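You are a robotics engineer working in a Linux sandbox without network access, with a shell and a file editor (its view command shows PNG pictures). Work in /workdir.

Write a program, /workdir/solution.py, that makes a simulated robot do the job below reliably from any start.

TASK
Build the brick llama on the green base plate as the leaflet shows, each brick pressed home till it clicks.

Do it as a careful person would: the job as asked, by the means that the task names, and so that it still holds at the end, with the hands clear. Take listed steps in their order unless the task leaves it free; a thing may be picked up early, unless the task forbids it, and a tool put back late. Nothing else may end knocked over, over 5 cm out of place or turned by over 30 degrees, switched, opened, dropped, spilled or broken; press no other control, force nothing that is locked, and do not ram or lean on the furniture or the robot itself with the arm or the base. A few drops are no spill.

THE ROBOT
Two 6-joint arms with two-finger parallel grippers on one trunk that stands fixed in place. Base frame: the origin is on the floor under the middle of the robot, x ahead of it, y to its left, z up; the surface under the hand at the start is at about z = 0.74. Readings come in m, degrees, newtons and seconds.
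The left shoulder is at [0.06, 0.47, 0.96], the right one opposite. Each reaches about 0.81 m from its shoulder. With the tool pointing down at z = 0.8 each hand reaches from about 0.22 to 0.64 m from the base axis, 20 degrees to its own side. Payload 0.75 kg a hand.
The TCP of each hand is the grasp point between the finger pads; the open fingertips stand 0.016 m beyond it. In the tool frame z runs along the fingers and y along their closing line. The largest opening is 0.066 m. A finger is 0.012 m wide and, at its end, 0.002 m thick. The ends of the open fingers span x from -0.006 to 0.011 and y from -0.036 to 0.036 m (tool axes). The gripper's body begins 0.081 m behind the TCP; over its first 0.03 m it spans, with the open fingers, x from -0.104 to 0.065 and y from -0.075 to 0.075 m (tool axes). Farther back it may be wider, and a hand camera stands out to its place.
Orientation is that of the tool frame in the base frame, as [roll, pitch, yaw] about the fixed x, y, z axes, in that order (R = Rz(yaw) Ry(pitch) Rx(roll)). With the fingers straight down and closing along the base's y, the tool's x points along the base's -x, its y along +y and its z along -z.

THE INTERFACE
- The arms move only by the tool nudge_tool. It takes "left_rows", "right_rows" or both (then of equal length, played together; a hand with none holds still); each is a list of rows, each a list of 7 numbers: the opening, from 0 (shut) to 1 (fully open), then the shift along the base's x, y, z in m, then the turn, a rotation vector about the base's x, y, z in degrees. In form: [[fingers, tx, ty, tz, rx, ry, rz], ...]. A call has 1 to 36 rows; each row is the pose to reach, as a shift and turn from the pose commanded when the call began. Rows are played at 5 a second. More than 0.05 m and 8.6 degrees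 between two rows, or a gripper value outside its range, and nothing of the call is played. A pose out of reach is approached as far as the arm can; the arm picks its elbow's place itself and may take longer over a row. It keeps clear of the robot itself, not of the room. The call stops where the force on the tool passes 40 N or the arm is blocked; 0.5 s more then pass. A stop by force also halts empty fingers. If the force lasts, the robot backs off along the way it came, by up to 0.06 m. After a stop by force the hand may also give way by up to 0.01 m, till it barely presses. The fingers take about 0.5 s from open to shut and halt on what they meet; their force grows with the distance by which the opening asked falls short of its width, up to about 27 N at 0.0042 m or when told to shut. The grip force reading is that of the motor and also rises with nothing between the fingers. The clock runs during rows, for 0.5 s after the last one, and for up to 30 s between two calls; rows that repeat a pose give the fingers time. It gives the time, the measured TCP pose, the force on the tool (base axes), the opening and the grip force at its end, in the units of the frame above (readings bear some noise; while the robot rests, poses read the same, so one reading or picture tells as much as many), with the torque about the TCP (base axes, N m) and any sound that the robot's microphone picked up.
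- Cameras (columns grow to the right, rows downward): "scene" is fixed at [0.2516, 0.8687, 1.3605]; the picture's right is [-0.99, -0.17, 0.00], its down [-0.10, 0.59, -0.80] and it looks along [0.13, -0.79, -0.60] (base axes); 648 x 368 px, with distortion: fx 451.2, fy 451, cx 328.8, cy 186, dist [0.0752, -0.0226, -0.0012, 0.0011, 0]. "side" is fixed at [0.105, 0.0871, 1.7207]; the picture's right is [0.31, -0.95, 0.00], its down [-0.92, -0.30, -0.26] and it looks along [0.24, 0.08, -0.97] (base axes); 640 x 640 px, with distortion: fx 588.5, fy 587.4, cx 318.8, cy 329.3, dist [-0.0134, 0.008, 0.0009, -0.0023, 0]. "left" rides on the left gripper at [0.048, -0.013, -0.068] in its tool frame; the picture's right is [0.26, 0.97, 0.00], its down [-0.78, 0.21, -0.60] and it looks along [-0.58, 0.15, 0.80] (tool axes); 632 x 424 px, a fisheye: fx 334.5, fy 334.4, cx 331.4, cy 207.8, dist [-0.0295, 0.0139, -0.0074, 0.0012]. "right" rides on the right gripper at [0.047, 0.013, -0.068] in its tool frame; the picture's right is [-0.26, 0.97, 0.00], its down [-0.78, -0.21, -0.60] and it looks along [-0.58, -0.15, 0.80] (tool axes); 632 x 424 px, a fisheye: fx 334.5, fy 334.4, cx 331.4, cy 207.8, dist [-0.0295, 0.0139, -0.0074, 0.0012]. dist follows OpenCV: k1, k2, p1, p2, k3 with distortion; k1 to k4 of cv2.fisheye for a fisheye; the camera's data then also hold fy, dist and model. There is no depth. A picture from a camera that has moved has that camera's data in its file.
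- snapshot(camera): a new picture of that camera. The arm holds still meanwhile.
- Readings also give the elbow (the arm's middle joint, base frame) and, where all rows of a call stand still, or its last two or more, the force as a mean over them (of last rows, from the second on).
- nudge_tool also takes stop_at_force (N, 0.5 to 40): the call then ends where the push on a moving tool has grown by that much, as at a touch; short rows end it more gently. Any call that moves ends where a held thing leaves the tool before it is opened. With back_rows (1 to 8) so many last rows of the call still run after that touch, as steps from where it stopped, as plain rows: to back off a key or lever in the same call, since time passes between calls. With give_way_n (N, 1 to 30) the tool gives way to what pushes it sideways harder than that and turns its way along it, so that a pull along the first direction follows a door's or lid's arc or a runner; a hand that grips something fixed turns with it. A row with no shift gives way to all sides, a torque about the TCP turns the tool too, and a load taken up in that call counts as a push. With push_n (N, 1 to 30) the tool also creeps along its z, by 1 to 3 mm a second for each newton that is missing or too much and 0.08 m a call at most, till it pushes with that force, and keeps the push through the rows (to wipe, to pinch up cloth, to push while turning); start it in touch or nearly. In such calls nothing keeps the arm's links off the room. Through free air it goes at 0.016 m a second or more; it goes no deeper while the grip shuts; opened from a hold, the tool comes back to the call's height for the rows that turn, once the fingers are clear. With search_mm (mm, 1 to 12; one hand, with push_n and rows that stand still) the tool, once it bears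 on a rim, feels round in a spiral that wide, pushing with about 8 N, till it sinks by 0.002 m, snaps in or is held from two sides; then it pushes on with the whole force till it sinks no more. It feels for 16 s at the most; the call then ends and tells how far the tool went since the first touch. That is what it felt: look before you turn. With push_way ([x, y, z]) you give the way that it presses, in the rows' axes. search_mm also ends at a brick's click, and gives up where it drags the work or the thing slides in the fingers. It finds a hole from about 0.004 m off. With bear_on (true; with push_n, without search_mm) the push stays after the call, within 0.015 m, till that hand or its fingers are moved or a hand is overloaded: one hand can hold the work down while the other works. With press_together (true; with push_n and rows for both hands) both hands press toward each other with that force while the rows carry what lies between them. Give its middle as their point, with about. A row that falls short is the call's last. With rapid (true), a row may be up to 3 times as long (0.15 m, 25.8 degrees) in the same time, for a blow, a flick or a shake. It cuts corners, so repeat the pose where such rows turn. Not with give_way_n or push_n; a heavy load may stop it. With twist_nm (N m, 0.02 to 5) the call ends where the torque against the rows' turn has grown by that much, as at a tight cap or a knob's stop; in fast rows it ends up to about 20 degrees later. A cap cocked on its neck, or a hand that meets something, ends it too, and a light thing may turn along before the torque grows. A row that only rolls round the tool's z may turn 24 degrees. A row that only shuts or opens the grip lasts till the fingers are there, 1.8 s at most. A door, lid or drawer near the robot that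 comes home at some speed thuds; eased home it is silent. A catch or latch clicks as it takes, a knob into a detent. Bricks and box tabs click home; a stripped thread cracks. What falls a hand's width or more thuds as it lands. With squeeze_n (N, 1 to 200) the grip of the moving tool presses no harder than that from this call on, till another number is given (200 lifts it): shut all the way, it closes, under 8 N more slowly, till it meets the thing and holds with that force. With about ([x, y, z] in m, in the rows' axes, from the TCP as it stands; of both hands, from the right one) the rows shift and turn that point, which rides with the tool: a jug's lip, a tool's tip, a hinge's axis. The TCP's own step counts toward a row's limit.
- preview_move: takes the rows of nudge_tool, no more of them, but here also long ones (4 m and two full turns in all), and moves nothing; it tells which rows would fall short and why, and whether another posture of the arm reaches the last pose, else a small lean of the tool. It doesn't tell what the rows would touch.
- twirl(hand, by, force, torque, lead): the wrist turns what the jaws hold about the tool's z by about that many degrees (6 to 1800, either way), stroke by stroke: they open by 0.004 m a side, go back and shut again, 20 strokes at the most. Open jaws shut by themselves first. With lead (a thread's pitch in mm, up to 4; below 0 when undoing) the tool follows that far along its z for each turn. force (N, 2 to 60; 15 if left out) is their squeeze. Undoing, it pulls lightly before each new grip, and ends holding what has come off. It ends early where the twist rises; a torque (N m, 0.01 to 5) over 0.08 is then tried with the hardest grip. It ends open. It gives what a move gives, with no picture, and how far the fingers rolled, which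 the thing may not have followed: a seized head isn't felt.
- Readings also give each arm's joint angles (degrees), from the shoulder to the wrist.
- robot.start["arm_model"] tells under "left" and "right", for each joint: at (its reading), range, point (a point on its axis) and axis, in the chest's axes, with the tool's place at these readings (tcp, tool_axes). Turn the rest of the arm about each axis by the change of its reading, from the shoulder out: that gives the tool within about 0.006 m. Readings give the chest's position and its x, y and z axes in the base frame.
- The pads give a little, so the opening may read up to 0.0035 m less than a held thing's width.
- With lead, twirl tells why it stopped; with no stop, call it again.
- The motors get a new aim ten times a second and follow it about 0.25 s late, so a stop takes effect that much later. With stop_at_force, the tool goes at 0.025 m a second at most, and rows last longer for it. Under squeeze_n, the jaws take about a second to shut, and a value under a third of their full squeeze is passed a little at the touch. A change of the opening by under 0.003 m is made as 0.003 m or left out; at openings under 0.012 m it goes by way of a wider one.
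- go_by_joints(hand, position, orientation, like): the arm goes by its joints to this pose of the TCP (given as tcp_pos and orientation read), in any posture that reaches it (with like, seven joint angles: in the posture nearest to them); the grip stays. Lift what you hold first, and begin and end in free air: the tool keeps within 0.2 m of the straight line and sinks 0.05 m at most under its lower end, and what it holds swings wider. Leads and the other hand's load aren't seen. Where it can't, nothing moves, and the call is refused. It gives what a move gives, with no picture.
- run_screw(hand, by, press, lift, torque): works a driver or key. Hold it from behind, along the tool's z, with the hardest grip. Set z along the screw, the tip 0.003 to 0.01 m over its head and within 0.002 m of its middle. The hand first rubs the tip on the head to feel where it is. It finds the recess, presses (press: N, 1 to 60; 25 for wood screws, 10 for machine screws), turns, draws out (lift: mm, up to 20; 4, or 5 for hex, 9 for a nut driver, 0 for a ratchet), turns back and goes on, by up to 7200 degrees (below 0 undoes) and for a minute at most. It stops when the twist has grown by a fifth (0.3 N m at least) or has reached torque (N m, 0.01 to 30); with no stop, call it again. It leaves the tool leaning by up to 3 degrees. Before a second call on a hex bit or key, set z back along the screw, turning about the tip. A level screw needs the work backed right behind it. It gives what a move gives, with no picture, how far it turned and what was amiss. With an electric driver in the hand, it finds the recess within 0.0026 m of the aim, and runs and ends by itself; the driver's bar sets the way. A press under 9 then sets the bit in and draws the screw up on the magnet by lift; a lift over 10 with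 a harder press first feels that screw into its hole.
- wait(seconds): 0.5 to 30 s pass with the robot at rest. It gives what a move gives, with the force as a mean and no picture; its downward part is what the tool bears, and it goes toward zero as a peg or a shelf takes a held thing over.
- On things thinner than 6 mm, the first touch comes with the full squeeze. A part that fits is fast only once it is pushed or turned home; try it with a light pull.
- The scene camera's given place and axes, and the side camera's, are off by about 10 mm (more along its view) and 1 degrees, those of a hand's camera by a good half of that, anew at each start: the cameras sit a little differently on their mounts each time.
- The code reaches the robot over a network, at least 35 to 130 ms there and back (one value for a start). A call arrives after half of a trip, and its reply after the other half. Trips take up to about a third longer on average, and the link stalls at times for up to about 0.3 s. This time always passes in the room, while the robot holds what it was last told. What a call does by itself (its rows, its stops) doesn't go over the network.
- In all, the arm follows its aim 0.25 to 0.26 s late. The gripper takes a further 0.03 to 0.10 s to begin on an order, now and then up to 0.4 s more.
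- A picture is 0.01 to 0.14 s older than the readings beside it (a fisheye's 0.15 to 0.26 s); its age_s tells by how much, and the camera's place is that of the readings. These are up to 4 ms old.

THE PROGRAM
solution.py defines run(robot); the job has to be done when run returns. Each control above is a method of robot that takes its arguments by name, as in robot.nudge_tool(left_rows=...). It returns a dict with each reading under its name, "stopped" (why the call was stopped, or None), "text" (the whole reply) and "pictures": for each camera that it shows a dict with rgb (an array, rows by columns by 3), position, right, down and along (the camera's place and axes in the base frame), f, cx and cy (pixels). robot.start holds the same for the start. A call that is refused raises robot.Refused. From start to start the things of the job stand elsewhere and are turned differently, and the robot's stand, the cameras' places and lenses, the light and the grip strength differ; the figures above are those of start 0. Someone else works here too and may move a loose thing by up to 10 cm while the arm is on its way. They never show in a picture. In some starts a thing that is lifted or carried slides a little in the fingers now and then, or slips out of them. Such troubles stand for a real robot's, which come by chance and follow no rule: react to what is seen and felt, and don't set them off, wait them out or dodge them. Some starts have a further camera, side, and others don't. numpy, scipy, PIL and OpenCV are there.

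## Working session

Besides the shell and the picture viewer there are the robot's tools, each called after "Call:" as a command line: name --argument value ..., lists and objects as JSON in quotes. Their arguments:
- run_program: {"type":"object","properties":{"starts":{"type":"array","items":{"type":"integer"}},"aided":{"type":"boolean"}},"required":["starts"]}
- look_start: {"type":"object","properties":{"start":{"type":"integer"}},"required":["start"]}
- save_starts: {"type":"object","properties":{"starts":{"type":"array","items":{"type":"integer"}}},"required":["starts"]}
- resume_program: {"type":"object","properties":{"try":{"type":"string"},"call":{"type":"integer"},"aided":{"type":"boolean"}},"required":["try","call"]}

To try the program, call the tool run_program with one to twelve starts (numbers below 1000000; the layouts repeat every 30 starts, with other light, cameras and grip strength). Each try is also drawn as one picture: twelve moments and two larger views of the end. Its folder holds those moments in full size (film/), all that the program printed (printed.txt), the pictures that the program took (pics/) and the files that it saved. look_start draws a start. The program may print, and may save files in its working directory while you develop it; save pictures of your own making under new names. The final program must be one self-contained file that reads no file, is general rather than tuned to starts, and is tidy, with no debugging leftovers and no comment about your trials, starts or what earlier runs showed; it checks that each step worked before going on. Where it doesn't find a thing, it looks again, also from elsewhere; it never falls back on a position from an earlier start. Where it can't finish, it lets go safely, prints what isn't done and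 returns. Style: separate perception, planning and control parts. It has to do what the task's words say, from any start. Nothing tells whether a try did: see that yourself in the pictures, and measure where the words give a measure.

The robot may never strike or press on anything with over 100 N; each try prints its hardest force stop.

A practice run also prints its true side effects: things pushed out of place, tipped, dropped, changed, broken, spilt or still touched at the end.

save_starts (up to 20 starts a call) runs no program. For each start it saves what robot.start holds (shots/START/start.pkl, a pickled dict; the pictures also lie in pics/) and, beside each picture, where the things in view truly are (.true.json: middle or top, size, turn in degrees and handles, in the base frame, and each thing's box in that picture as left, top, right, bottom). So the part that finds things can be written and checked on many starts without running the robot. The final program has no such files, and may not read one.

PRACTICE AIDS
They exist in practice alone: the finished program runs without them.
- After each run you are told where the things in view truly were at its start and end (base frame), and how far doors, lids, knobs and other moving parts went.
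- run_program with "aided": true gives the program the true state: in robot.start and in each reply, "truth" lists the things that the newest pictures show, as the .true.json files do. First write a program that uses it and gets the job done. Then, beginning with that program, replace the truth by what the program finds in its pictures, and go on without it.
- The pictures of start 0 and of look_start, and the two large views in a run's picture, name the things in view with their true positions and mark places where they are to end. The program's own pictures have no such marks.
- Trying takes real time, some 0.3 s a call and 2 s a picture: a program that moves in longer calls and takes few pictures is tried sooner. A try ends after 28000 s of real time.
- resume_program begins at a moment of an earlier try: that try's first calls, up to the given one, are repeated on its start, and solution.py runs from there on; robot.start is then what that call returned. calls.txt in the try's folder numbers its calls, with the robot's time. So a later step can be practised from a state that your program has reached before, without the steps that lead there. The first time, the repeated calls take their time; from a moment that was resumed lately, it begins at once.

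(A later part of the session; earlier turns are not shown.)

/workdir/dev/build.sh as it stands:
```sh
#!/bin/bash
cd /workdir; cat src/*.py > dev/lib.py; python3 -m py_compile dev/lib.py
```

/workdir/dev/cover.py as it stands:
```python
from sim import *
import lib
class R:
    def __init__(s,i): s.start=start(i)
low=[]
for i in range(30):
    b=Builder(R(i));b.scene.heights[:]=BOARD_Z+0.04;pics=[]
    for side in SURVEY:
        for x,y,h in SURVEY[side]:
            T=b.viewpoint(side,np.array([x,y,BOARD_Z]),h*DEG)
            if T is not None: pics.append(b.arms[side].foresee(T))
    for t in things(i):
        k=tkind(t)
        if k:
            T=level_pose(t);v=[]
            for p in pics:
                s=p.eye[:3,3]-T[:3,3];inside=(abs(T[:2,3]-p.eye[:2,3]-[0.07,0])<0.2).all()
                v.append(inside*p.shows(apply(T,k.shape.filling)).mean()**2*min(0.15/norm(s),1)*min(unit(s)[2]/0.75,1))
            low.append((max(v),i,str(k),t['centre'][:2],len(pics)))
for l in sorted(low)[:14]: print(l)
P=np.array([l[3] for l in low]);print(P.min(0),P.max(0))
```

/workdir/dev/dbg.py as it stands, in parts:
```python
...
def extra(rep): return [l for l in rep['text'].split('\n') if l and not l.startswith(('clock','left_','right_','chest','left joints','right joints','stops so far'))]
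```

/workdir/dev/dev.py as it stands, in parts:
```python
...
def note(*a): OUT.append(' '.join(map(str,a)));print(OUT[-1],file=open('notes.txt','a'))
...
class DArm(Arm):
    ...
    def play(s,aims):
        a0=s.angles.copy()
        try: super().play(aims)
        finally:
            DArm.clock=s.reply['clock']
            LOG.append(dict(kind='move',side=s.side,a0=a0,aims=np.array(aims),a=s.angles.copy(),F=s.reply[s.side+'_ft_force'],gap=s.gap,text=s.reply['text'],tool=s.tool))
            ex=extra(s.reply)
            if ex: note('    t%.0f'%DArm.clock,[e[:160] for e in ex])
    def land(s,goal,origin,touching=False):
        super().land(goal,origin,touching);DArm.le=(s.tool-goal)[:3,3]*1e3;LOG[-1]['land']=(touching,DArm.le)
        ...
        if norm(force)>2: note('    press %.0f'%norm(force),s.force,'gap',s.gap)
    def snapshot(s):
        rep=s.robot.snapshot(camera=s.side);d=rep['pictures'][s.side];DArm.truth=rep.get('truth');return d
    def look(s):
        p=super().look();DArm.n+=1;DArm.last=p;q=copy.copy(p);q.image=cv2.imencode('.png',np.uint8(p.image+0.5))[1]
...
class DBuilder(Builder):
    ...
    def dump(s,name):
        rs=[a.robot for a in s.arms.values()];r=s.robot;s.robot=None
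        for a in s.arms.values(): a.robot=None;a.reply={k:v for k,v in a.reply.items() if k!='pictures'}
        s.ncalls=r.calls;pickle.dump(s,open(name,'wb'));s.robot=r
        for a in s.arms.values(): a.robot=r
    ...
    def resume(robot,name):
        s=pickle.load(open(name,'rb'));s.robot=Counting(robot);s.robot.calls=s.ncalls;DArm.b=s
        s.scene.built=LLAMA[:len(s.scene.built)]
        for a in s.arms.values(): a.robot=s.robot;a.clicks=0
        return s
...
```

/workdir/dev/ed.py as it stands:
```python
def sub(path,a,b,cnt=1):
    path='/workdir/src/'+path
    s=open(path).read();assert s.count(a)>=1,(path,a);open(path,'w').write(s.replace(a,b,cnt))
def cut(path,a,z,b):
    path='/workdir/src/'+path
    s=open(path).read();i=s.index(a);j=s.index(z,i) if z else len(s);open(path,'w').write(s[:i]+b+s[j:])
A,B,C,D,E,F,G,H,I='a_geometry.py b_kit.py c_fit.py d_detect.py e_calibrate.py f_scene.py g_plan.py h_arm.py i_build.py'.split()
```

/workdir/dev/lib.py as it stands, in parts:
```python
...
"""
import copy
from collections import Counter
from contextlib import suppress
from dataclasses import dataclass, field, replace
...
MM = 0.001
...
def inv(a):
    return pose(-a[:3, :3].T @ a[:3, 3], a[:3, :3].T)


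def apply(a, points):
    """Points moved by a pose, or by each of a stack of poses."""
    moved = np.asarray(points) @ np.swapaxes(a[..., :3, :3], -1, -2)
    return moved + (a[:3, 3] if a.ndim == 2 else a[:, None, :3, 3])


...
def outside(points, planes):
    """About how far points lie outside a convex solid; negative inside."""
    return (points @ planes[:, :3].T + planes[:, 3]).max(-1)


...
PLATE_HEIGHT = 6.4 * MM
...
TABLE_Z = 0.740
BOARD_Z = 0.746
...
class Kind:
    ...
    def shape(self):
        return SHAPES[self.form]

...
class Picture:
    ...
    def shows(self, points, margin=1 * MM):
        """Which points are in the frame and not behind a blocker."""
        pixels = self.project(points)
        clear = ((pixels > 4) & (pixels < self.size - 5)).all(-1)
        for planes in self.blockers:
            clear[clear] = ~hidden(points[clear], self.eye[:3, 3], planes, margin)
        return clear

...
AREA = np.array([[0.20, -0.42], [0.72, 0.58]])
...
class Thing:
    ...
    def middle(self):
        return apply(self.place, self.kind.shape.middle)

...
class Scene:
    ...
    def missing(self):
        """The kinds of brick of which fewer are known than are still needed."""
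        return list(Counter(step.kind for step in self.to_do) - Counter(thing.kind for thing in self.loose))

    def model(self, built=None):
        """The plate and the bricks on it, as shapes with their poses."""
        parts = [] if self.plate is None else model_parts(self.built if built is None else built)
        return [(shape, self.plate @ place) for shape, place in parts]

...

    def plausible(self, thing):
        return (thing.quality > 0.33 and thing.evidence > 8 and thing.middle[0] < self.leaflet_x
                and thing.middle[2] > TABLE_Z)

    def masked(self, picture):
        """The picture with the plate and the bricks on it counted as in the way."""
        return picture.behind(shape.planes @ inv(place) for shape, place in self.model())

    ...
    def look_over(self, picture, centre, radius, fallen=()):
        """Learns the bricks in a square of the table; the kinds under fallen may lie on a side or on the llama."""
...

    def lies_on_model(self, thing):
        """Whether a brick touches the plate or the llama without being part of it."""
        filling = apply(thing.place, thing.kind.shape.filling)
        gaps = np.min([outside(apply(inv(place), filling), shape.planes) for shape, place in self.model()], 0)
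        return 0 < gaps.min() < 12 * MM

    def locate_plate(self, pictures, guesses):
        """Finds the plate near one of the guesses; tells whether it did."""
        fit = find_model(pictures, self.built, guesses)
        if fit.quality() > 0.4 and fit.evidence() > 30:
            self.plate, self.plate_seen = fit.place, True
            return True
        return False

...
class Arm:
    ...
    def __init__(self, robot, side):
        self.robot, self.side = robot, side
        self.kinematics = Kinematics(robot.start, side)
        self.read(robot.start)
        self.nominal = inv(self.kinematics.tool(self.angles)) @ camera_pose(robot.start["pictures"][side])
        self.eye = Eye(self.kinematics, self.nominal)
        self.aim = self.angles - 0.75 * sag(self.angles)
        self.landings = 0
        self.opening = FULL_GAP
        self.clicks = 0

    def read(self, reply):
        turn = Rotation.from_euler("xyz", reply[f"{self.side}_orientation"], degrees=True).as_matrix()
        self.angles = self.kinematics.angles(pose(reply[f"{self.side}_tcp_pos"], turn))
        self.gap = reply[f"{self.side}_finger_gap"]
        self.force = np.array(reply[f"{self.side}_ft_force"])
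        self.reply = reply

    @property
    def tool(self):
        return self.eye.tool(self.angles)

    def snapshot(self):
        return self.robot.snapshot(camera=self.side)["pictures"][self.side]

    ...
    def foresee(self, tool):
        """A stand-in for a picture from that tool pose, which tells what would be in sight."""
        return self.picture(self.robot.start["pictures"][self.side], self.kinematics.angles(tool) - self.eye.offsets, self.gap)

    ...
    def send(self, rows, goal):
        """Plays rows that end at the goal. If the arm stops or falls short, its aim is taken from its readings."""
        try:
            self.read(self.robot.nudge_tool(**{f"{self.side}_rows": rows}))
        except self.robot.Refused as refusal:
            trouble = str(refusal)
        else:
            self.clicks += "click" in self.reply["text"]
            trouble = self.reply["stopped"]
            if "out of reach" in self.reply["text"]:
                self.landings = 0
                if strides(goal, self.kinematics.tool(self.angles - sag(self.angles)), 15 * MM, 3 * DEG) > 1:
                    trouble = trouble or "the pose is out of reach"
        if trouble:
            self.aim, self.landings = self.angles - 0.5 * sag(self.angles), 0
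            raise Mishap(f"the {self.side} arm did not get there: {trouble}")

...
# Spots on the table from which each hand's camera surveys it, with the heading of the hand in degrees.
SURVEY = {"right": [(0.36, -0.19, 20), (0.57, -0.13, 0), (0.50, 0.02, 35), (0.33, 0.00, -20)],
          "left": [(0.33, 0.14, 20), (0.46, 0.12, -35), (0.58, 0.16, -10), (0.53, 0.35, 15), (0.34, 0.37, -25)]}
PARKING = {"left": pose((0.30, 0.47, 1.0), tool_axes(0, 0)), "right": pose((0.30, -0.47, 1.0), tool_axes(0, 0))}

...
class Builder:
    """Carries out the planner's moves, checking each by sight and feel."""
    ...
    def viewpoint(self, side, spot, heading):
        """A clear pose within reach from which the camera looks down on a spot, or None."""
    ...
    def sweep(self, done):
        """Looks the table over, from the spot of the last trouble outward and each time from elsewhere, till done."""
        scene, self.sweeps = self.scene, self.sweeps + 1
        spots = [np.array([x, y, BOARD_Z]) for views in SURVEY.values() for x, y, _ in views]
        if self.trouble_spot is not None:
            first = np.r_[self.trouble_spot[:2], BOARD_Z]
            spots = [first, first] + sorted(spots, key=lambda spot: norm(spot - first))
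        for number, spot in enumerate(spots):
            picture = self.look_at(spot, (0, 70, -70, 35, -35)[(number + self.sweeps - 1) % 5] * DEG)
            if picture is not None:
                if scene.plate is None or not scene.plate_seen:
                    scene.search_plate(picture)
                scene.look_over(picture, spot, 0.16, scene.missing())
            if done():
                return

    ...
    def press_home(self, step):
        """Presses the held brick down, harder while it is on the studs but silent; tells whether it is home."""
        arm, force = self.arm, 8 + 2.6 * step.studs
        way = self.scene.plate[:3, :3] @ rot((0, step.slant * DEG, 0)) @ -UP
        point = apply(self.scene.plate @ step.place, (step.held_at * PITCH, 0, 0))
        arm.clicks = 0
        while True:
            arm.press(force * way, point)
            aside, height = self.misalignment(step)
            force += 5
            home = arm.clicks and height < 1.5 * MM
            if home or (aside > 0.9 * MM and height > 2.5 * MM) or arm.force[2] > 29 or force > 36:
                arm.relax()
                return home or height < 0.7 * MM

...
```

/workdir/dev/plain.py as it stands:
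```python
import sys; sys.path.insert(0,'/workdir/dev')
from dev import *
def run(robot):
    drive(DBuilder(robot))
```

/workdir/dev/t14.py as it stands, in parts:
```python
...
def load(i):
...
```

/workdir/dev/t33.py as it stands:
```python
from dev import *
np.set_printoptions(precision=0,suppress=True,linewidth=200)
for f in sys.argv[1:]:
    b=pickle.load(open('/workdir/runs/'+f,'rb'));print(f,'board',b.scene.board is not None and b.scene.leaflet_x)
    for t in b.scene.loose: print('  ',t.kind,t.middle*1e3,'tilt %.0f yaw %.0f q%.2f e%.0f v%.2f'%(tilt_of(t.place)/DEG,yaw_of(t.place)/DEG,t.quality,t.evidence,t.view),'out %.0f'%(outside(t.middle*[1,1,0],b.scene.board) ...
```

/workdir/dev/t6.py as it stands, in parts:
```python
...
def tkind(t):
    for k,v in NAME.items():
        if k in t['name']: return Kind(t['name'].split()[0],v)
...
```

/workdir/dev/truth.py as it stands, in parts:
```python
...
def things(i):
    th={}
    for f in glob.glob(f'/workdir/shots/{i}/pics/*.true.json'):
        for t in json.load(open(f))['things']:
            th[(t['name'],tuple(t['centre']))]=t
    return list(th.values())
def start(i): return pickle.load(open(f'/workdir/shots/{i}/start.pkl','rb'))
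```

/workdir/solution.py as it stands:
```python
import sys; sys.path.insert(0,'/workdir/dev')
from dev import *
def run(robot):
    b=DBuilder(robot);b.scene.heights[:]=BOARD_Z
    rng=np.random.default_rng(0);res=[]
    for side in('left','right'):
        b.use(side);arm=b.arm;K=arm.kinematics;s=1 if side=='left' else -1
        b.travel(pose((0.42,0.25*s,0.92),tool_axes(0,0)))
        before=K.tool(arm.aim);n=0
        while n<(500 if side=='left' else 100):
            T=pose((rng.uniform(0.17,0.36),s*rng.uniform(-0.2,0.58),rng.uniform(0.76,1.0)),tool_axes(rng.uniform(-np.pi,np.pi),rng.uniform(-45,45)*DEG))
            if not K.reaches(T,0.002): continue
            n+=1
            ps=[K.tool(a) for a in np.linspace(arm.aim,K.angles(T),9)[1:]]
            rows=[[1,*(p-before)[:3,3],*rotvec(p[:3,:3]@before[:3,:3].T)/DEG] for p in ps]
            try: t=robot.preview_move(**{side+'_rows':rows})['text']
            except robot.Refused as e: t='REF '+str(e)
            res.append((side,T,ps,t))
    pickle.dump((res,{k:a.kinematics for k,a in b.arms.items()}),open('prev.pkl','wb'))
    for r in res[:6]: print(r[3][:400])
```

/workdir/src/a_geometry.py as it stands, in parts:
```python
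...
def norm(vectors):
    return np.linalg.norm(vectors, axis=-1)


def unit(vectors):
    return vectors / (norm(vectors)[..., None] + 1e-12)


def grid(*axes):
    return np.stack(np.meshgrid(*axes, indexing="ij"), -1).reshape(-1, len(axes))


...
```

```bash
cd /workdir/dev; cat > cover2.py <<'E'
from sim import *
class R:
    def __init__(s,i): s.start=start(i)
G=grid(np.arange(0.275,0.64,0.025),np.arange(-0.24,0.48,0.025),[BOARD_Z])
P=np.array([t['centre'][:2] for i in range(30) for t in things(i) if tkind(t)])
W=np.array([min((norm(P-g[:2])<0.035).sum(),3)/3 for g in G])*0.85+0.15
box=grid([-.016,.016],[-.016,.016],[0.005,0.02]);pts=(G[:,None]+box).reshape(-1,3)
bs=[Builder(R(i)) for i in(0,7)]
for b in bs: b.scene.heights[:]=BOARD_Z+0.04
def cover(side,x,y,h):
    vs=[]
    for b in bs:
        T=b.viewpoint(side,np.array([x,y,BOARD_Z]),h*DEG)
        if T is None: return None
        p=b.arms[side].foresee(T);s=p.eye[:3,3]-G;inside=(abs(G[:,:2]-p.eye[:2,3]-[0.07,0])<0.2).all(1)
        vs.append(inside*p.shows(pts,4*MM).reshape(len(G),-1).mean(1)**3*np.minimum(0.15/norm(s),1)*np.minimum(unit(s)[:,2]/0.75,1))
    return np.min(vs,0)
C={}
for side,ys in(('right',np.arange(-0.22,0.12,0.04)),('left',np.arange(0.02,0.45,0.04))):
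    for x,y,h in grid(np.arange(0.32,0.6,0.04),ys,[-30,0,30]):
        c=cover(side,x,y,h)
        if c is not None: C[(side,round(x,2),round(y,2),int(h))]=c
pickle.dump((C,G,W),open('cover.pkl','wb'))
def score(keys):
    v=np.sort([C[k] for k in keys],0);return (W*(-3*np.maximum(0.45-v[-1],0)**2*4+np.minimum(v[-1],0.55)+0.6*np.minimum(v[-2],0.4))).sum()/W.sum()
rng=np.random.default_rng(0);K=list(C)
for nr,nl in((4,5),(4,6),(4,7)):
    best=None
    for rep in range(4):
        hs=[30,-30,0,30,0,-30,30,0,-30,0,30][:nr+nl];sides=['right']*nr+['left']*nl
        keys=[[k for k in K if k[0]==s][rng.integers(50)] for s in sides]
        for it in range(4):
            for j in range(len(keys)): keys[j]=max((k for k in K if k[0]==sides[j]),key=lambda k:score(keys[:j]+[k]+keys[j+1:]))
        if best is None or score(keys)>score(best): best=keys
    v=np.max([C[k] for k in best],0);print('%.3f'%score(best),(v[W>0.4]<0.25).sum(),sorted((k[0][0],float(k[1]),float(k[2]),k[3]) for k in best))
E
time python3 cover2.py
```

```text
0.693 0 [('l', 0.32, 0.02, 0), ('l', 0.36, 0.14, 0), ('l', 0.36, 0.3, -30), ('l', 0.4, 0.3, 30), ('l', 0.44, 0.34, -30), ('r', 0.32, -0.1, 0), ('r', 0.4, -0.1, 0), ('r', 0.44, -0.02, 30), ('r', 0.52, -0.14, -30)]
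0.721 0 [('l', 0.32, 0.14, 0), ('l', 0.36, 0.14, -30), ('l', 0.36, 0.22, 0), ('l', 0.4, 0.34, 30), ('l', 0.44, 0.3, 0), ('l', 0.48, 0.22, -30), ('r', 0.32, 0.02, 0), ('r', 0.4, -0.1, -30), ('r', 0.4, -0.1, 0), ('r', 0.4, -0.06, 30)]
0.739 1 [('l', 0.32, 0.06, 0), ('l', 0.32, 0.38, 0), ('l', 0.36, 0.18, 0), ('l', 0.4, 0.3, 30), ('l', 0.44, 0.1, 0), ('l', 0.44, 0.3, 0), ('l', 0.52, 0.18, 30), ('r', 0.32, -0.06, 0), ('r', 0.4, -0.18, 0), ('r', 0.4, -0.1, 0), ('r', 0.44, -0.02, 30)]
real	0m9.727s
user	0m8.780s
sys	0m1.108s
```

```bash
cd /workdir/dev; cat > cover3.py <<'E'
from sim import *
C,G,W=pickle.load(open('cover.pkl','rb'))
def score(keys):
    v=np.sort([C[k] for k in keys],0);return (W*(-3*np.maximum(0.45-v[-1],0)**2*4+np.minimum(v[-1],0.55)+0.6*np.minimum(v[-2],0.4))).sum()/W.sum()
K=list(C)
spec=[('right',0.32,0),('right',0.52,-30),('right',0.44,30),('right',0.36,-30),('left',0.32,0),('left',0.52,-30),('left',0.36,-30),('left',0.48,30),('left',0.36,30),('left',0.32,0)]
rng=np.random.default_rng(1);out=[]
for rep in range(10):
    opts=[[k for k in K if k[0]==s and abs(k[1]-x)<0.01 and k[3]==h] for s,x,h in spec]
    keys=[o[rng.integers(len(o))] for o in opts]
    for it in range(4):
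        for j in range(len(keys)): keys[j]=max(opts[j],key=lambda k:score(keys[:j]+[k]+keys[j+1:]))
    v=np.max([C[k] for k in keys],0);out.append(('%.3f'%score(keys),(v[W>0.4]<0.25).sum(),[(k[0][0],float(k[1]),float(k[2]),k[3]) for k in keys]))
for o in sorted(out)[-3:]: print(o)
E
python3 cover3.py
```

```text
('0.676', np.int64(7), [('r', 0.32, -0.02, 0), ('r', 0.52, -0.14, -30), ('r', 0.44, -0.06, 30), ('r', 0.36, -0.14, -30), ('l', 0.32, 0.26, 0), ('l', 0.52, 0.34, -30), ('l', 0.36, 0.3, -30), ('l', 0.48, 0.1, 30), ('l', 0.36, 0.34, 30), ('l', 0.32, 0.06, 0)])
('0.679', np.int64(3), [('r', 0.32, -0.02, 0), ('r', 0.52, -0.14, -30), ('r', 0.44, -0.1, 30), ('r', 0.36, -0.14, -30), ('l', 0.32, 0.3, 0), ('l', 0.52, 0.18, -30), ('l', 0.36, 0.1, -30), ('l', 0.48, 0.18, 30), ('l', 0.36, 0.38, 30), ('l', 0.32, 0.1, 0)])
('0.680', np.int64(6), [('r', 0.32, -0.06, 0), ('r', 0.52, -0.14, -30), ('r', 0.44, -0.1, 30), ('r', 0.36, -0.14, -30), ('l', 0.32, 0.42, 0), ('l', 0.52, 0.26, -30), ('l', 0.36, 0.18, -30), ('l', 0.48, 0.26, 30), ('l', 0.36, 0.18, 30), ('l', 0.32, 0.02, 0)])
```

```bash
cd /workdir/dev; python3 - <<'E'
from ed import *
cut(I,'SURVEY = {','PARKING =','''SURVEY = {"right": [(0.36, -0.14, -30), (0.52, -0.14, -30), (0.44, -0.10, 30), (0.32, -0.02, 0)],
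          "left": [(0.32, 0.08, 0), (0.37, 0.12, -30), (0.52, 0.18, -30), (0.48, 0.20, 30), (0.32, 0.30, 0),
                   (0.36, 0.38, 30)]}
''')
sub(I,'''        spots = [np.array([x, y, BOARD_Z]) for views in SURVEY.values() for x, y, _ in views]
''','''        spots = list(grid([0.32, 0.49], [-0.15, 0.02, 0.19, 0.36], [BOARD_Z]))
''')
sub(I,"(0, 70, -70, 35, -35)[(number + self.sweeps - 1) % 5]","(0, 40, -40)[(number + self.sweeps - 1) % 3]")
sub(I,"scene.look_over(picture, spot, 0.16, scene.missing())","scene.look_over(picture, spot, 0.17, scene.missing())")
E
./build.sh; python3 cover.py | head -6; cp plain.py ../solution.py
```

```text
(np.float64(0.38215463287999585), 24, 'white 2x6', [0.637, 0.371], 10)
(np.float64(0.4113169404742772), 17, 'green plate', [0.577, 0.052], 10)
(np.float64(0.41309477454068744), 27, 'brown 2x2', [0.627, -0.037], 10)
(np.float64(0.4206590927565591), 24, 'white 2x3', [0.63, -0.005], 10)
(np.float64(0.42070829167633134), 10, 'white 2x2', [0.619, -0.023], 10)
(np.float64(0.42785832159037507), 4, 'green plate', [0.456, 0.016], 10)
```

Call:
run_program --starts '[1,13]'

```text
start 1: the program ran to its end; ended at 745 s after 354 calls; force stops 0; side effects: none; picture: runs/029_start1/film.png
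truly, at the start (base frame, m): green base plate middle [0.501, 0.057, 0.751], turned 96.0 degrees; brown two-by-two brick middle [0.592, 0.072, 0.758], turned -23.0 degrees; brown two-by-two brick middle [0.407, 0.058, 0.758], turned 99.0 degrees; white two-by-two brick middle [0.56, 0.182, 0.758], turned 169.0 degrees; white two-by-two brick middle [0.315, 0.004, 0.758], turned -41.0 degrees; white two-by-six brick middle [0.534, 0.295, 0.758], turned 89.0 degrees; white two-by-two sloped brick middle [0.329, 0.066, 0.758], turned -53.0 degrees; red two-by-two brick middle [0.509, 0.177, 0.758], turned -10.0 degrees; white two-by-three brick middle [0.477, -0.081, 0.758], turned 52.0 degrees; yellow round brick middle [0.556, -0.116, 0.758], turned 177.0 degrees; pink two-by-two brick middle [0.612, 0.268, 0.758], turned 155.0 degrees; white two-by-two brick middle [0.436, 0.178, 0.758], turned -33.0 degrees; beige two-by-three brick middle [0.351, 0.147, 0.758], turned -177.0 degrees; white two-by-two sloped brick middle [0.325, 0.316, 0.758], turned 31.0 degrees; brown one-by-two brick middle [0.3, 0.262, 0.758], turned 174.0 degrees; tennis ball middle [0.432, 0.45, 0.778], turned 103.0 degrees
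truly, at the end (base frame, m): green base plate middle [0.421, 0.253, 0.751], turned 1.0 degrees; brown two-by-two brick middle [0.373, 0.252, 0.764], turned 1.0 degrees; brown two-by-two brick middle [0.437, 0.253, 0.764], turned 1.0 degrees; white two-by-two brick middle [0.453, 0.254, 0.86], turned -179.0 degrees; white two-by-two brick middle [0.437, 0.253, 0.783], turned 1.0 degrees; white two-by-six brick middle [0.405, 0.253, 0.803], turned -179.0 degrees; white two-by-two sloped brick middle [0.469, 0.254, 0.898], turned 1.0 degrees; red two-by-two brick middle [0.405, 0.253, 0.822], turned 1.0 degrees; white two-by-three brick middle [0.445, 0.253, 0.822], turned 1.0 degrees; yellow round brick middle [0.405, 0.253, 0.841], turned -89.0 degrees; pink two-by-two brick middle [0.453, 0.254, 0.841], turned -179.0 degrees; white two-by-two brick middle [0.373, 0.252, 0.783], turned 1.0 degrees; beige two-by-three brick middle [0.461, 0.254, 0.879], turned -179.0 degrees; white two-by-two sloped brick middle [0.373, 0.252, 0.822], turned -179.0 degrees; brown one-by-two brick middle [0.446, 0.253, 0.899], turned 91.0 degrees; tennis ball middle [0.432, 0.45, 0.778], turned 103.0 degrees
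moves 19 pics 95 pops 1 looks 2 real 702
DONE 14

start 13: the program ran to its end; ended at 343 s after 106 calls; force stops 0; side effects: llama is still touched; picture: runs/029_start13/film.png
truly, at the start (base frame, m): green base plate middle [0.361, 0.072, 0.751], turned -28.0 degrees; brown two-by-two brick middle [0.308, -0.067, 0.758], turned -55.0 degrees; brown two-by-two brick middle [0.381, -0.062, 0.758], turned 32.0 degrees; white two-by-two brick middle [0.506, -0.016, 0.758], turned -36.0 degrees; white two-by-two brick middle [0.283, -0.199, 0.758], turned -157.0 degrees; white two-by-six brick middle [0.531, 0.279, 0.758], turned 39.0 degrees; white two-by-two sloped brick middle [0.339, 0.31, 0.755], turned -90.0 degrees; red two-by-two brick middle [0.482, 0.1, 0.758], turned -122.0 degrees; white two-by-three brick middle [0.458, -0.137, 0.758], turned -68.0 degrees; yellow round brick middle [0.563, -0.152, 0.758], turned -111.0 degrees; pink two-by-two brick middle [0.369, 0.258, 0.758], turned 83.0 degrees; white two-by-two brick middle [0.398, -0.115, 0.758], turned -3.0 degrees; beige two-by-three brick middle [0.546, 0.079, 0.758], turned -95.0 degrees; white two-by-two sloped brick middle [0.559, 0.198, 0.758], turned -39.0 degrees; brown one-by-two brick middle [0.287, 0.318, 0.748], turned 148.0 degrees; tennis ball middle [0.465, 0.427, 0.778], turned 124.0 degrees
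truly, at the end (base frame, m): green base plate middle [0.361, 0.072, 0.751], turned -28.0 degrees; brown two-by-two brick middle [0.331, 0.048, 0.807], turned -28.0 degrees; brown two-by-two brick middle [0.381, -0.062, 0.758], turned 32.0 degrees; white two-by-two brick middle [0.506, -0.016, 0.758], turned -36.0 degrees; white two-by-two brick middle [0.283, -0.199, 0.758], turned -157.0 degrees; white two-by-six brick middle [0.531, 0.279, 0.758], turned 39.0 degrees; white two-by-two sloped brick middle [0.339, 0.31, 0.755], turned -90.0 degrees; red two-by-two brick middle [0.482, 0.1, 0.758], turned -122.0 degrees; white two-by-three brick middle [0.458, -0.137, 0.758], turned -68.0 degrees; yellow round brick middle [0.563, -0.152, 0.758], turned -111.0 degrees; pink two-by-two brick middle [0.369, 0.258, 0.758], turned 83.0 degrees; white two-by-two brick middle [0.398, -0.115, 0.758], turned -3.0 degrees; beige two-by-three brick middle [0.546, 0.079, 0.758], turned -95.0 degrees; white two-by-two sloped brick middle [0.559, 0.198, 0.758], turned -39.0 degrees; brown one-by-two brick middle [0.287, 0.318, 0.748], turned 148.0 degrees; blue play board middle [0.565, 0.05, 0.743], turned -90.0 degrees
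moves 7 pics 19 pops 0 looks 1 real 369
Mishap: the brown 2x2 cannot be brought to its seat as it is held.
Mishap: the brown 2x2 cannot be brought to its seat as it is held.
Mishap: the brown 2x2 cannot be brought to its seat as it is held.
Mishap: the brown 2x2 cannot be brought to its seat as it is held.
Mishap: the brown 2x2 cannot be brought to its seat as it is held.
Mishap: the brown 2x2 cannot be brought to its seat as it is held.
The run was aborted 0
```

```bash
cd /workdir; cat runs/029_start1/notes.txt | cut -c1-130 | tail -n +3| awk 'NR<2 || NR>38'; echo; cat runs/029_start13/notes.txt | cut -c1-200
```

```text
misfit 1.35 leaflet 0.704 missing [] n 16 plate (array([507.2 ,  55.45, 745.56]), np.float64(95.23463138123276))
    t345 ['heard: click']
    press 29 [ 1.5 -0.6 19.5] gap 0.0304
  #34 -0.6 0.2 1.3 0.3 0.1 0.0 q72 pl 
c148 t350 r380 left red 2x2 step 5 lean 0 skew 0 [516. 176.] -> [415. 250.] head 0
  #37 -0.1 0.5 9.6 -0.1 0.2 0.1 q68 pl 
  #38 0.0 -0.1 3.4 0.0 -0.2 0.0 q71 pl 
    t373 ['heard: click']
    press 18 [ 5.7 -2.7 14.1] gap 0.0304
  #39 -0.0 -0.1 0.0 0.3 -0.2 0.1 q74 pl 
c165 t378 r405 left white slope step 6 lean 0 skew 0 [332. 315.] -> [382. 250.] head 0
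  #42 2.1 -0.4 9.3 0.3 -0.1 -0.2 q67 pl 
  #43 0.2 -0.0 3.7 0.1 0.0 -0.1 q67 pl 
    t410 ['heard: click']
    press 18 [ 4.3 -1.8 11.5] gap 0.0304
  #44 0.3 -0.0 0.2 -0.2 -0.5 -0.1 q66 pl 
c182 t415 r437 right white 2x3 stage lean 8 skew 0 [482. -83.] -> [350. -15.] head 30
c193 t442 r455 left white 2x3 step 7 lean 0 skew 0 [350. -15.] -> [454. 251.] head 1
  #49 2.0 -0.1 9.3 -0.3 -0.3 0.1 q65 pl 
  #50 -0.2 0.1 3.3 -0.1 0.8 0.1 q62 pl 
    t475 ['heard: click']
    press 18 [ 2.7 -0.5 15.6] gap 0.0304
  #51 -0.3 0.1 -0.2 0.2 0.8 0.1 q62 pl 
c211 t480 r483 right yellow round stage lean 16 skew 0 [ 560. -119.] -> [410.  30.] head 60
c222 t508 r499 left yellow round step 8 lean 0 skew 0 [410.  30.] -> [414. 251.] head 1
c225 t519 r505 left yellow round step 8 lean 0 skew 0 [448.  77.] -> [414. 251.] head 1
  #57 -0.5 -1.6 9.8 0.0 0.1 -0.2 q60 pl 
  #58 -0.2 -0.1 3.3 0.1 0.0 0.0 q59 pl 
    t543 ['heard: click']
    press 18 [ 2.8 -2.9 15.4] gap 0.0299
  #59 -0.1 -0.1 -0.0 0.1 0.1 -0.0 q58 pl 
c242 t548 r529 left pink 2x2 step 9 lean 8 skew 0 [619. 265.] -> [462. 252.] head 1
  #62 0.4 -1.9 9.8 -0.2 -0.4 -0.1 q67 pl 
  #63 0.3 -0.0 2.7 0.2 0.1 0.0 q66 pl 
    t576 ['heard: click']
    press 18 [ 1.4  0.4 13.6] gap 0.0304
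  #64 0.1 -0.1 -0.5 0.3 0.3 -0.1 q69 pl 
c260 t580 r558 left white 2x2 step 10 lean 8 skew 0 [566. 180.] -> [461. 251.] head 1
  #67 -0.1 -0.7 8.9 0.2 -0.0 -0.0 q65 pl 
  #68 0.2 -0.1 3.1 -0.0 -0.4 0.3 q65 pl 
    t605 ['heard: click']
    press 18 [ 6.2 -3.  17. ] gap 0.0304
  #69 -0.0 -0.0 -0.4 -0.0 -0.1 0.1 q64 pl 
c277 t610 r583 left beige 2x3 step 11 lean 0 skew 0 [358. 146.] -> [469. 252.] head 1
    held #71 q0.68 moved 1.5 1.4 1.0 0.3 -0.4 -0.1
  #72 0.6 -0.9 9.4 0.2 -0.3 0.1 q68 pl 
  #73 0.1 -0.1 3.3 0.1 -0.2 -0.0 q67 pl 
    t635 ['heard: click']
    press 18 [ 6.8 -2.9 14.6] gap 0.0304
  #74 0.1 -0.1 -0.1 0.6 -0.1 -0.0 q70 pl 
c294 t640 r608 left brown 1x2 step 12 lean 8 skew 0 [308. 259.] -> [453. 252.] head -89
  #77 -1.4 -1.3 10.4 0.0 0.1 0.1 q63 pl 
  #78 0.2 -1.5 3.9 0.1 -0.0 0.3 q64 pl 
  #79 0.2 -1.4 3.8 0.0 0.3 0.1 q63 pl 
  #80 -0.2 -0.2 3.3 0.1 -0.0 -0.1 q62 pl 
    t676 ['heard: click']
    press 13 [-0.8  0.   7.8] gap 0.0145
  #81 -0.1 0.0 -0.1 0.8 0.1 -0.1 q62 pl 
c316 t680 r642 left white slope step 13 lean 0 skew 0 [335.  64.] -> [477. 252.] head 1
  #84 2.8 -1.0 9.3 -0.1 -0.6 0.0 q58 pl 
  #85 0.4 -0.8 4.3 -0.2 -0.2 -0.2 q53 pl 
    press 18 [ 6.3 -1.4 21.2] gap 0.0304
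  #86 0.5 -0.9 4.2 -0.3 -0.3 -0.3 q54 pl 
  #87 0.8 0.3 4.3 -0.1 -0.6 -0.1 q53 pl 
    press 18 [ 4.4 -1.  20.9] gap 0.0304
  #88 0.8 0.4 4.3 -0.2 -0.5 0.2 q51 pl 
    press 23 [ 1.7  0.5 19.8] gap 0.0304
  #89 0.7 0.4 4.1 -0.2 -0.2 0.2 q53 pl 
    press 28 [ 5.6  0.3 27.1] gap 0.0304
  #90 0.7 0.4 4.1 -0.1 -0.2 0.0 q53 pl 
    press 33 [ 3.2  0.6 26.6] gap 0.0304
  #91 0.6 0.4 4.0 -0.2 0.2 0.1 q52 pl 
  #92 -0.2 0.3 4.1 0.1 -0.0 -0.1 q51 pl 
    t727 ['heard: click']
    press 18 [ 5.7 -1.6 14.3] gap 0.0304
  #93 -0.7 -0.1 0.3 -0.1 0.3 -0.2 q51 pl 
  look #94 [427. 252.] missing [] True
  look #95 [427. 252.] missing [] True
DONE 14

cal [ 1.58  0.1   0.19 -3.53 -1.06  1.62]   0.26   0.73   0.94  -0.11   0.08   0.03
cal [ 1.93 -0.21  0.19 -4.24  1.81 -4.86]   0.11   0.51   0.86  -0.30  -0.08  -0.19
misfit 1.32 leaflet 0.660 missing [] n 20 plate (array([357.81,  71.94, 745.35]), np.float64(152.6408616050848))
c32 t104 r174 left brown 2x2 step 0 lean 8 skew 0 [306. -68.] -> [344.  79.] head -27
  look #2 [306. -68.] missing ['brown 2x2'] True
c36 t148 r210 right brown 2x2 step 0 lean 16 skew 0 [ 302. -144.] -> [344.  79.] head 63
Mishap: the brown 2x2 cannot be brought to its seat as it is held.
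c49 t188 r241 left brown 2x2 step 0 lean 16 skew 0 [305. -90.] -> [343.  79.] head -27
Mishap: the brown 2x2 cannot be brought to its seat as it is held.
    held #8 q0.67 moved 0.0 -0.0 -4.1 -0.3 -0.0 0.0
c63 t227 r271 left brown 2x2 step 0 lean 0 skew 0 [305. -15.] -> [371.  65.] head -27
Mishap: the brown 2x2 cannot be brought to its seat as it is held.
c75 t256 r296 left brown 2x2 step 0 lean 0 skew 0 [305. -15.] -> [343.  80.] head -27
Mishap: the brown 2x2 cannot be brought to its seat as it is held.
c87 t288 r325 left brown 2x2 step 0 lean 0 skew 0 [305. -15.] -> [343.  79.] head -27
Mishap: the brown 2x2 cannot be brought to its seat as it is held.
c99 t320 r353 left brown 2x2 step 0 lean 0 skew 0 [305. -15.] -> [343.  80.] head -27
Mishap: the brown 2x2 cannot be brought to its seat as it is held.
The run was aborted 0
```

```bash
cd /workdir; cat runs/029_start1/notes.txt | cut -c1-130 | sed -n 4,44p; cd dev; python3 t33.py 029_start13/state_032.pkl 029_start13/state_087.pkl 029_start1/state_032.pkl| awk '$0!~/q0\.[678]/'
```

```text
c32 t102 r173 left brown 2x2 step 0 lean 16 skew 0 [413.  57.] -> [506.  71.] head -85
  #3 -0.3 -0.2 9.3 -0.1 0.5 -0.2 q61 pl 
  #4 -0.2 0.1 3.6 0.2 0.3 -0.1 q60 pl 
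    t160 ['heard: click']
    press 18 [-4.2  3.5 14.1] gap 0.0304
  #5 -0.2 0.1 0.4 0.3 0.4 -0.2 q63 pl 
    t163 ['heard: pop, click']
c50 t165 r215 left PLATE step 0 lean 16 skew 0 [506.  72.] -> [446. 250.] head -180
c61 t187 r235 left brown 2x2 stage lean 30 skew 0 [600.  70.] -> [470.  90.] head 0
c72 t218 r258 left brown 2x2 step 1 lean 0 skew 0 [470.  90.] -> [383. 248.] head 0
  #13 0.3 0.2 9.9 -0.4 -0.1 0.2 q71 pl 
  #14 -0.1 -0.2 3.7 -0.2 0.0 -0.0 q72 pl 
    press 18 [ 5.6 -3.3 11.4] gap 0.0304
  #15 -0.0 -0.1 1.0 -0.2 -0.2 -0.0 q75 pl 
    t245 ['heard: click']
    press 23 [ 2.  -0.7 26.2] gap 0.0304
  #16 -0.1 -0.2 0.1 -0.3 -0.2 -0.1 q73 pl 
c91 t250 r287 left white 2x2 step 2 lean 0 skew 0 [442. 177.] -> [383. 250.] head 0
  #19 0.8 0.9 9.3 -0.2 -0.3 -0.2 q72 pl 
  #20 0.8 -0.2 4.5 -0.1 -0.1 -0.2 q72 pl 
    press 18 [ 2.1 -0.9 20. ] gap 0.0304
  #21 0.7 -0.2 4.5 -0.0 -0.1 -0.2 q71 pl 
    press 23 [ 1.9  0.1 25.9] gap 0.0304
  #22 0.7 -0.2 4.3 0.0 0.4 -0.1 q73 pl 
    press 28 [-0.5  0.2 23.9] gap 0.0307
  #23 2.9 0.4 2.0 0.4 0.3 -0.4 q73 pl -3.5 0.2 -2.0 -0.1 0.6 0.4
    press 33 [ 2.3  0.5 32.5] gap 0.0304
  #24 -0.2 0.0 0.1 0.2 -0.0 -0.0 q72 pl 3.7 0.1 2.2 0.1 -0.5 -0.4
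c114 t285 r323 left white 2x2 step 3 lean 0 skew 0 [321.   3.] -> [447. 251.] head 0
  #27 0.8 -0.1 10.2 -0.1 -0.2 0.1 q75 pl 
  #28 -0.1 -0.1 3.8 -0.1 -0.3 0.2 q76 pl 
    t311 ['heard: click']
    press 18 [ 2.  -0.2 13.2] gap 0.0304
  #29 -0.2 -0.0 0.3 0.1 -0.3 0.2 q77 pl 
c131 t316 r350 left white 2x6 step 4 lean 0 skew 0 [541. 293.] -> [415. 250.] head 0
  #32 0.3 -1.4 9.2 -0.1 0.2 0.4 q72 pl 
  #33 -0.3 0.0 4.6 0.3 0.1 -0.0 q73 pl 
    t345 ['heard: click']
    press 29 [ 1.5 -0.6 19.5] gap 0.0304
  #34 -0.6 0.2 1.3 0.3 0.1 0.0 q72 pl 
c148 t350 r380 left red 2x2 step 5 lean 0 skew 0 [516. 176.] -> [415. 250.] head 0
029_start13/state_032.pkl board 0.6600000000000005
   white 2x2 [ 282. -200.  755.] tilt 0 yaw 24 q0.57 e46 v0.48 out 11
   brown 1x2 [509. 417. 742.] tilt 19 yaw 37 q0.41 e12 v0.40 out 117
   white slope [234. 274. 760.] tilt 14 yaw 1 q0.49 e14 v0.19 out 30
   white 2x6 [352.  57. 749.] tilt 12 yaw 152 q0.39 e25 v0.07 out -88
   white 2x3 [251.   5. 767.] tilt 15 yaw 89 q0.47 e17 v0.07 out 13
   white slope [214. -82. 769.] tilt 15 yaw 1 q0.52 e12 v0.04 out 50
   white slope [181. 139. 769.] tilt 18 yaw 4 q0.58 e13 v0.02 out 83
   white slope [174. 349. 764.] tilt 18 yaw 4 q0.58 e10 v0.01 out 90
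029_start13/state_087.pkl board 0.6600000000000005
   brown 1x2 [509. 417. 742.] tilt 19 yaw 37 q0.41 e12 v0.40 out 117
   white slope [234. 274. 760.] tilt 14 yaw 1 q0.49 e14 v0.19 out 30
   white 2x6 [352.  57. 749.] tilt 12 yaw 152 q0.39 e25 v0.07 out -88
   white slope [181. 139. 769.] tilt 18 yaw 4 q0.58 e13 v0.02 out 83
   white slope [174. 349. 764.] tilt 18 yaw 4 q0.58 e10 v0.01 out 90
   brown 2x2 [305. -15. 756.] tilt 0 yaw -120 q1.00 e60 v0.60 out -41
029_start1/state_032.pkl board 0.7040000000000004
   brown 2x2 [599.  68. 754.] tilt 0 yaw 67 q0.58 e42 v0.56 out -101
   yellow round [ 560. -118.  756.] tilt 2 yaw 86 q0.58 e37 v0.55 out -30
   white slope [243. 354. 744.] tilt 13 yaw -0 q0.51 e11 v0.03 out 68
```

```bash
cd /workdir; grep -oh "heard: [a-z, ]*" runs/*/printed.txt runs/*/notes.txt | sort | uniq -c; cd dev; python3 - <<'E'
from ed import *
cut(F,'    def plausible(self, thing):','    def masked(','''    def gap_to_model(self, thing):
        """How far the inside of a brick is from the plate and the llama; negative where they would overlap."""
        filling = apply(thing.place, thing.kind.shape.filling)
        return min((outside(apply(inv(place), filling), shape.planes).min() for shape, place in self.model()), default=1)

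    def lies_on_model(self, thing):
        return thing.middle[2] > BOARD_Z + 10 * MM + PLATE_HEIGHT / 2 and self.gap_to_model(thing) < 10 * MM

    def plausible(self, thing):
        return (thing.quality > 0.4 and thing.evidence > 18 and thing.view > 0.12 and thing.middle[2] > TABLE_Z
                and AREA[0, 0] < thing.middle[0] < self.leaflet_x and self.gap_to_model(thing) > -1 * MM)

''')
cut(F,'''    def lies_on_model(self, thing):
        """Whether''','    def locate_plate','')
sub(H,'''        self.clicks = 0
''','''        self.sounds = []
''')
sub(H,'''        self.reply = reply
''','''        self.reply = reply

    def call(self, control, **arguments):
        """Calls a control of the robot and notes what was heard."""
        reply = control(**arguments)
        self.sounds += re.findall("click|pop", " ".join(re.findall("heard: (.*)", reply["text"])))
        return reply
''')
sub(H,'return self.robot.snapshot(camera=self.side)','return self.call(self.robot.snapshot, camera=self.side)')
sub(H,'self.read(self.robot.nudge_tool(**{f"{self.side}_rows": rows}))','self.read(self.call(self.robot.nudge_tool, **{f"{self.side}_rows": rows}))')
sub(H,'''            self.clicks += "click" in self.reply["text"]\n''','')
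sub(A,'import copy\n','import copy\nimport re\n')
sub(I,'arm.clicks = 0','arm.sounds.clear()')
sub(I,'home = arm.clicks and height','home = "click" in arm.sounds and height')
sub(I,'(aside > 0.9 * MM and height > 2.5 * MM)','(aside > 0.65 * MM and height > 3 * MM)')
s=open('dev.py').read()
s=s.replace("""            ex=extra(s.reply)
            if ex: note('    t%.0f'%DArm.clock,[e[:160] for e in ex])
""","""    def call(s,control,**kw):
        rep=super().call(control,**kw);DArm.clock=rep['clock'];ex=[e for e in extra(rep) if 'picture' not in e]
        if 'camera' in kw: DArm.truth=rep.get('truth');ex=[e for e in ex if 'heard' in e]
        if ex: note('    t%.0f'%DArm.clock,[f.name for f in traceback.extract_stack() if f.filename.endswith('lib.py') and f.name not in('play','send','follow','call')][-1],[e[:200] for e in ex])
        return rep
""")
s=s.replace("""    def snapshot(s):
        rep=s.robot.snapshot(camera=s.side);d=rep['pictures'][s.side];DArm.truth=rep.get('truth');return d
""","")
s=s.replace("a.clicks=0","a.sounds=[]")
open('dev.py','w').write(s)
E
./build.sh; cp plain.py ../solution.py
```

```text
     48 heard: click
      3 heard: click, pop
      2 heard: pop
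      1 heard: pop, click
```

Call:
run_program --starts '[13,5]'

```text
start 13: the program ran to its end; ended at 10 s after 4 calls; force stops 0; side effects: none; picture: runs/030_start13/film.png
truly, at the start (base frame, m): green base plate middle [0.361, 0.072, 0.751], turned -28.0 degrees; brown two-by-two brick middle [0.308, -0.067, 0.758], turned -55.0 degrees; brown two-by-two brick middle [0.381, -0.062, 0.758], turned 32.0 degrees; white two-by-two brick middle [0.506, -0.016, 0.758], turned -36.0 degrees; white two-by-two brick middle [0.283, -0.199, 0.758], turned -157.0 degrees; white two-by-six brick middle [0.531, 0.279, 0.758], turned 39.0 degrees; white two-by-two sloped brick middle [0.339, 0.31, 0.755], turned -90.0 degrees; red two-by-two brick middle [0.482, 0.1, 0.758], turned -122.0 degrees; white two-by-three brick middle [0.458, -0.137, 0.758], turned -68.0 degrees; yellow round brick middle [0.563, -0.152, 0.758], turned -111.0 degrees; pink two-by-two brick middle [0.369, 0.258, 0.758], turned 83.0 degrees; white two-by-two brick middle [0.398, -0.115, 0.758], turned -3.0 degrees; beige two-by-three brick middle [0.546, 0.079, 0.758], turned -95.0 degrees; white two-by-two sloped brick middle [0.559, 0.198, 0.758], turned -39.0 degrees; brown one-by-two brick middle [0.287, 0.318, 0.748], turned 148.0 degrees; tennis ball middle [0.465, 0.427, 0.778], turned 124.0 degrees
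truly, at the end (base frame, m): green base plate middle [0.361, 0.072, 0.751], turned -28.0 degrees; brown two-by-two brick middle [0.308, -0.067, 0.758], turned -55.0 degrees; brown two-by-two brick middle [0.381, -0.062, 0.758], turned 32.0 degrees; white two-by-two brick middle [0.506, -0.016, 0.758], turned -36.0 degrees; white two-by-two brick middle [0.283, -0.199, 0.758], turned -157.0 degrees; white two-by-six brick middle [0.531, 0.279, 0.758], turned 39.0 degrees; white two-by-two sloped brick middle [0.339, 0.31, 0.755], turned -90.0 degrees; red two-by-two brick middle [0.482, 0.1, 0.758], turned -122.0 degrees; white two-by-three brick middle [0.458, -0.137, 0.758], turned -68.0 degrees; yellow round brick middle [0.563, -0.152, 0.758], turned -111.0 degrees; pink two-by-two brick middle [0.369, 0.258, 0.758], turned 83.0 degrees; white two-by-two brick middle [0.398, -0.115, 0.758], turned -3.0 degrees; beige two-by-three brick middle [0.546, 0.079, 0.758], turned -95.0 degrees; white two-by-two sloped brick middle [0.559, 0.198, 0.758], turned -39.0 degrees; brown one-by-two brick middle [0.287, 0.318, 0.748], turned 148.0 degrees; folded teal t-shirt middle [0.455, -0.34, 0.771], turned -89.0 degrees
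Traceback (most recent call last):
  File "/workdir/dev/lib.py", line 1798, in survey_with
    taken.append((arm.snapshot(), arm.angles, arm.gap))
                  ~~~~~~~~~~~~^^
  File "/workdir/dev/lib.py", line 1595, in snapshot
    return self.call(self.robot.snapshot, camera=self.side)["pictures"][self.side]
           ~~~~~~~~~^^^^^^^^^^^^^^^^^^^^^^^^^^^^^^^^^^^^^^^
  File "/workdir/dev/dev.py", line 17, in call
    rep=super().call(control,**kw);DArm.clock=rep['clock'];ex=[e for e in extra(rep) if 'picture' not in e]
                                              ~~~^^^^^^^^^
KeyError: 'clock'
moves 0 pics 0 pops 0 looks 0 real 5

start 5: the program ran to its end; ended at 10 s after 4 calls; force stops 0; side effects: none; picture: runs/030_start5/film.png
truly, at the start (base frame, m): green base plate middle [0.418, 0.088, 0.751], turned 180.0 degrees; brown two-by-two brick middle [0.568, 0.161, 0.758], turned 61.0 degrees; brown two-by-two brick middle [0.467, 0.205, 0.758], turned 67.0 degrees; white two-by-two brick middle [0.5, 0.016, 0.758], turned 109.0 degrees; white two-by-two brick middle [0.403, 0.166, 0.758], turned -135.0 degrees; white two-by-six brick middle [0.554, 0.342, 0.758], turned 88.0 degrees; white two-by-two sloped brick middle [0.644, 0.114, 0.758], turned -174.0 degrees; red two-by-two brick middle [0.355, 0.42, 0.755], turned 38.0 degrees; white two-by-three brick middle [0.423, -0.052, 0.758], turned -58.0 degrees; yellow round brick middle [0.326, 0.158, 0.758], turned -135.0 degrees; pink two-by-two brick middle [0.426, 0.408, 0.756], turned 31.0 degrees; white two-by-two brick middle [0.612, 0.339, 0.758], turned -132.0 degrees; beige two-by-three brick middle [0.348, -0.119, 0.755], turned -61.0 degrees; white two-by-two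 sloped brick middle [0.371, 0.245, 0.758], turned -153.0 degrees; brown one-by-two brick middle [0.32, 0.295, 0.758], turned -116.0 degrees; tennis ball middle [0.487, 0.537, 0.778], turned 88.0 degrees
truly, at the end (base frame, m): green base plate middle [0.418, 0.088, 0.751], turned 180.0 degrees; brown two-by-two brick middle [0.568, 0.161, 0.758], turned 61.0 degrees; brown two-by-two brick middle [0.467, 0.205, 0.758], turned 67.0 degrees; white two-by-two brick middle [0.5, 0.016, 0.758], turned 109.0 degrees; white two-by-two brick middle [0.403, 0.166, 0.758], turned -135.0 degrees; white two-by-six brick middle [0.554, 0.342, 0.758], turned 88.0 degrees; white two-by-two sloped brick middle [0.644, 0.114, 0.758], turned -174.0 degrees; red two-by-two brick middle [0.355, 0.42, 0.755], turned 38.0 degrees; white two-by-three brick middle [0.423, -0.052, 0.758], turned -58.0 degrees; yellow round brick middle [0.326, 0.158, 0.758], turned -135.0 degrees; pink two-by-two brick middle [0.426, 0.408, 0.756], turned 31.0 degrees; white two-by-two brick middle [0.612, 0.339, 0.758], turned -132.0 degrees; beige two-by-three brick middle [0.348, -0.119, 0.755], turned -61.0 degrees; white two-by-two sloped brick middle [0.371, 0.245, 0.758], turned -153.0 degrees; brown one-by-two brick middle [0.32, 0.295, 0.758], turned -116.0 degrees; folded teal t-shirt middle [0.505, -0.24, 0.771], turned -89.0 degrees
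Traceback (most recent call last):
  File "/workdir/dev/lib.py", line 1798, in survey_with
    taken.append((arm.snapshot(), arm.angles, arm.gap))
                  ~~~~~~~~~~~~^^
  File "/workdir/dev/lib.py", line 1595, in snapshot
    return self.call(self.robot.snapshot, camera=self.side)["pictures"][self.side]
           ~~~~~~~~~^^^^^^^^^^^^^^^^^^^^^^^^^^^^^^^^^^^^^^^
  File "/workdir/dev/dev.py", line 17, in call
    rep=super().call(control,**kw);DArm.clock=rep['clock'];ex=[e for e in extra(rep) if 'picture' not in e]
                                              ~~~^^^^^^^^^
KeyError: 'clock'
moves 0 pics 0 pops 0 looks 0 real 6
```

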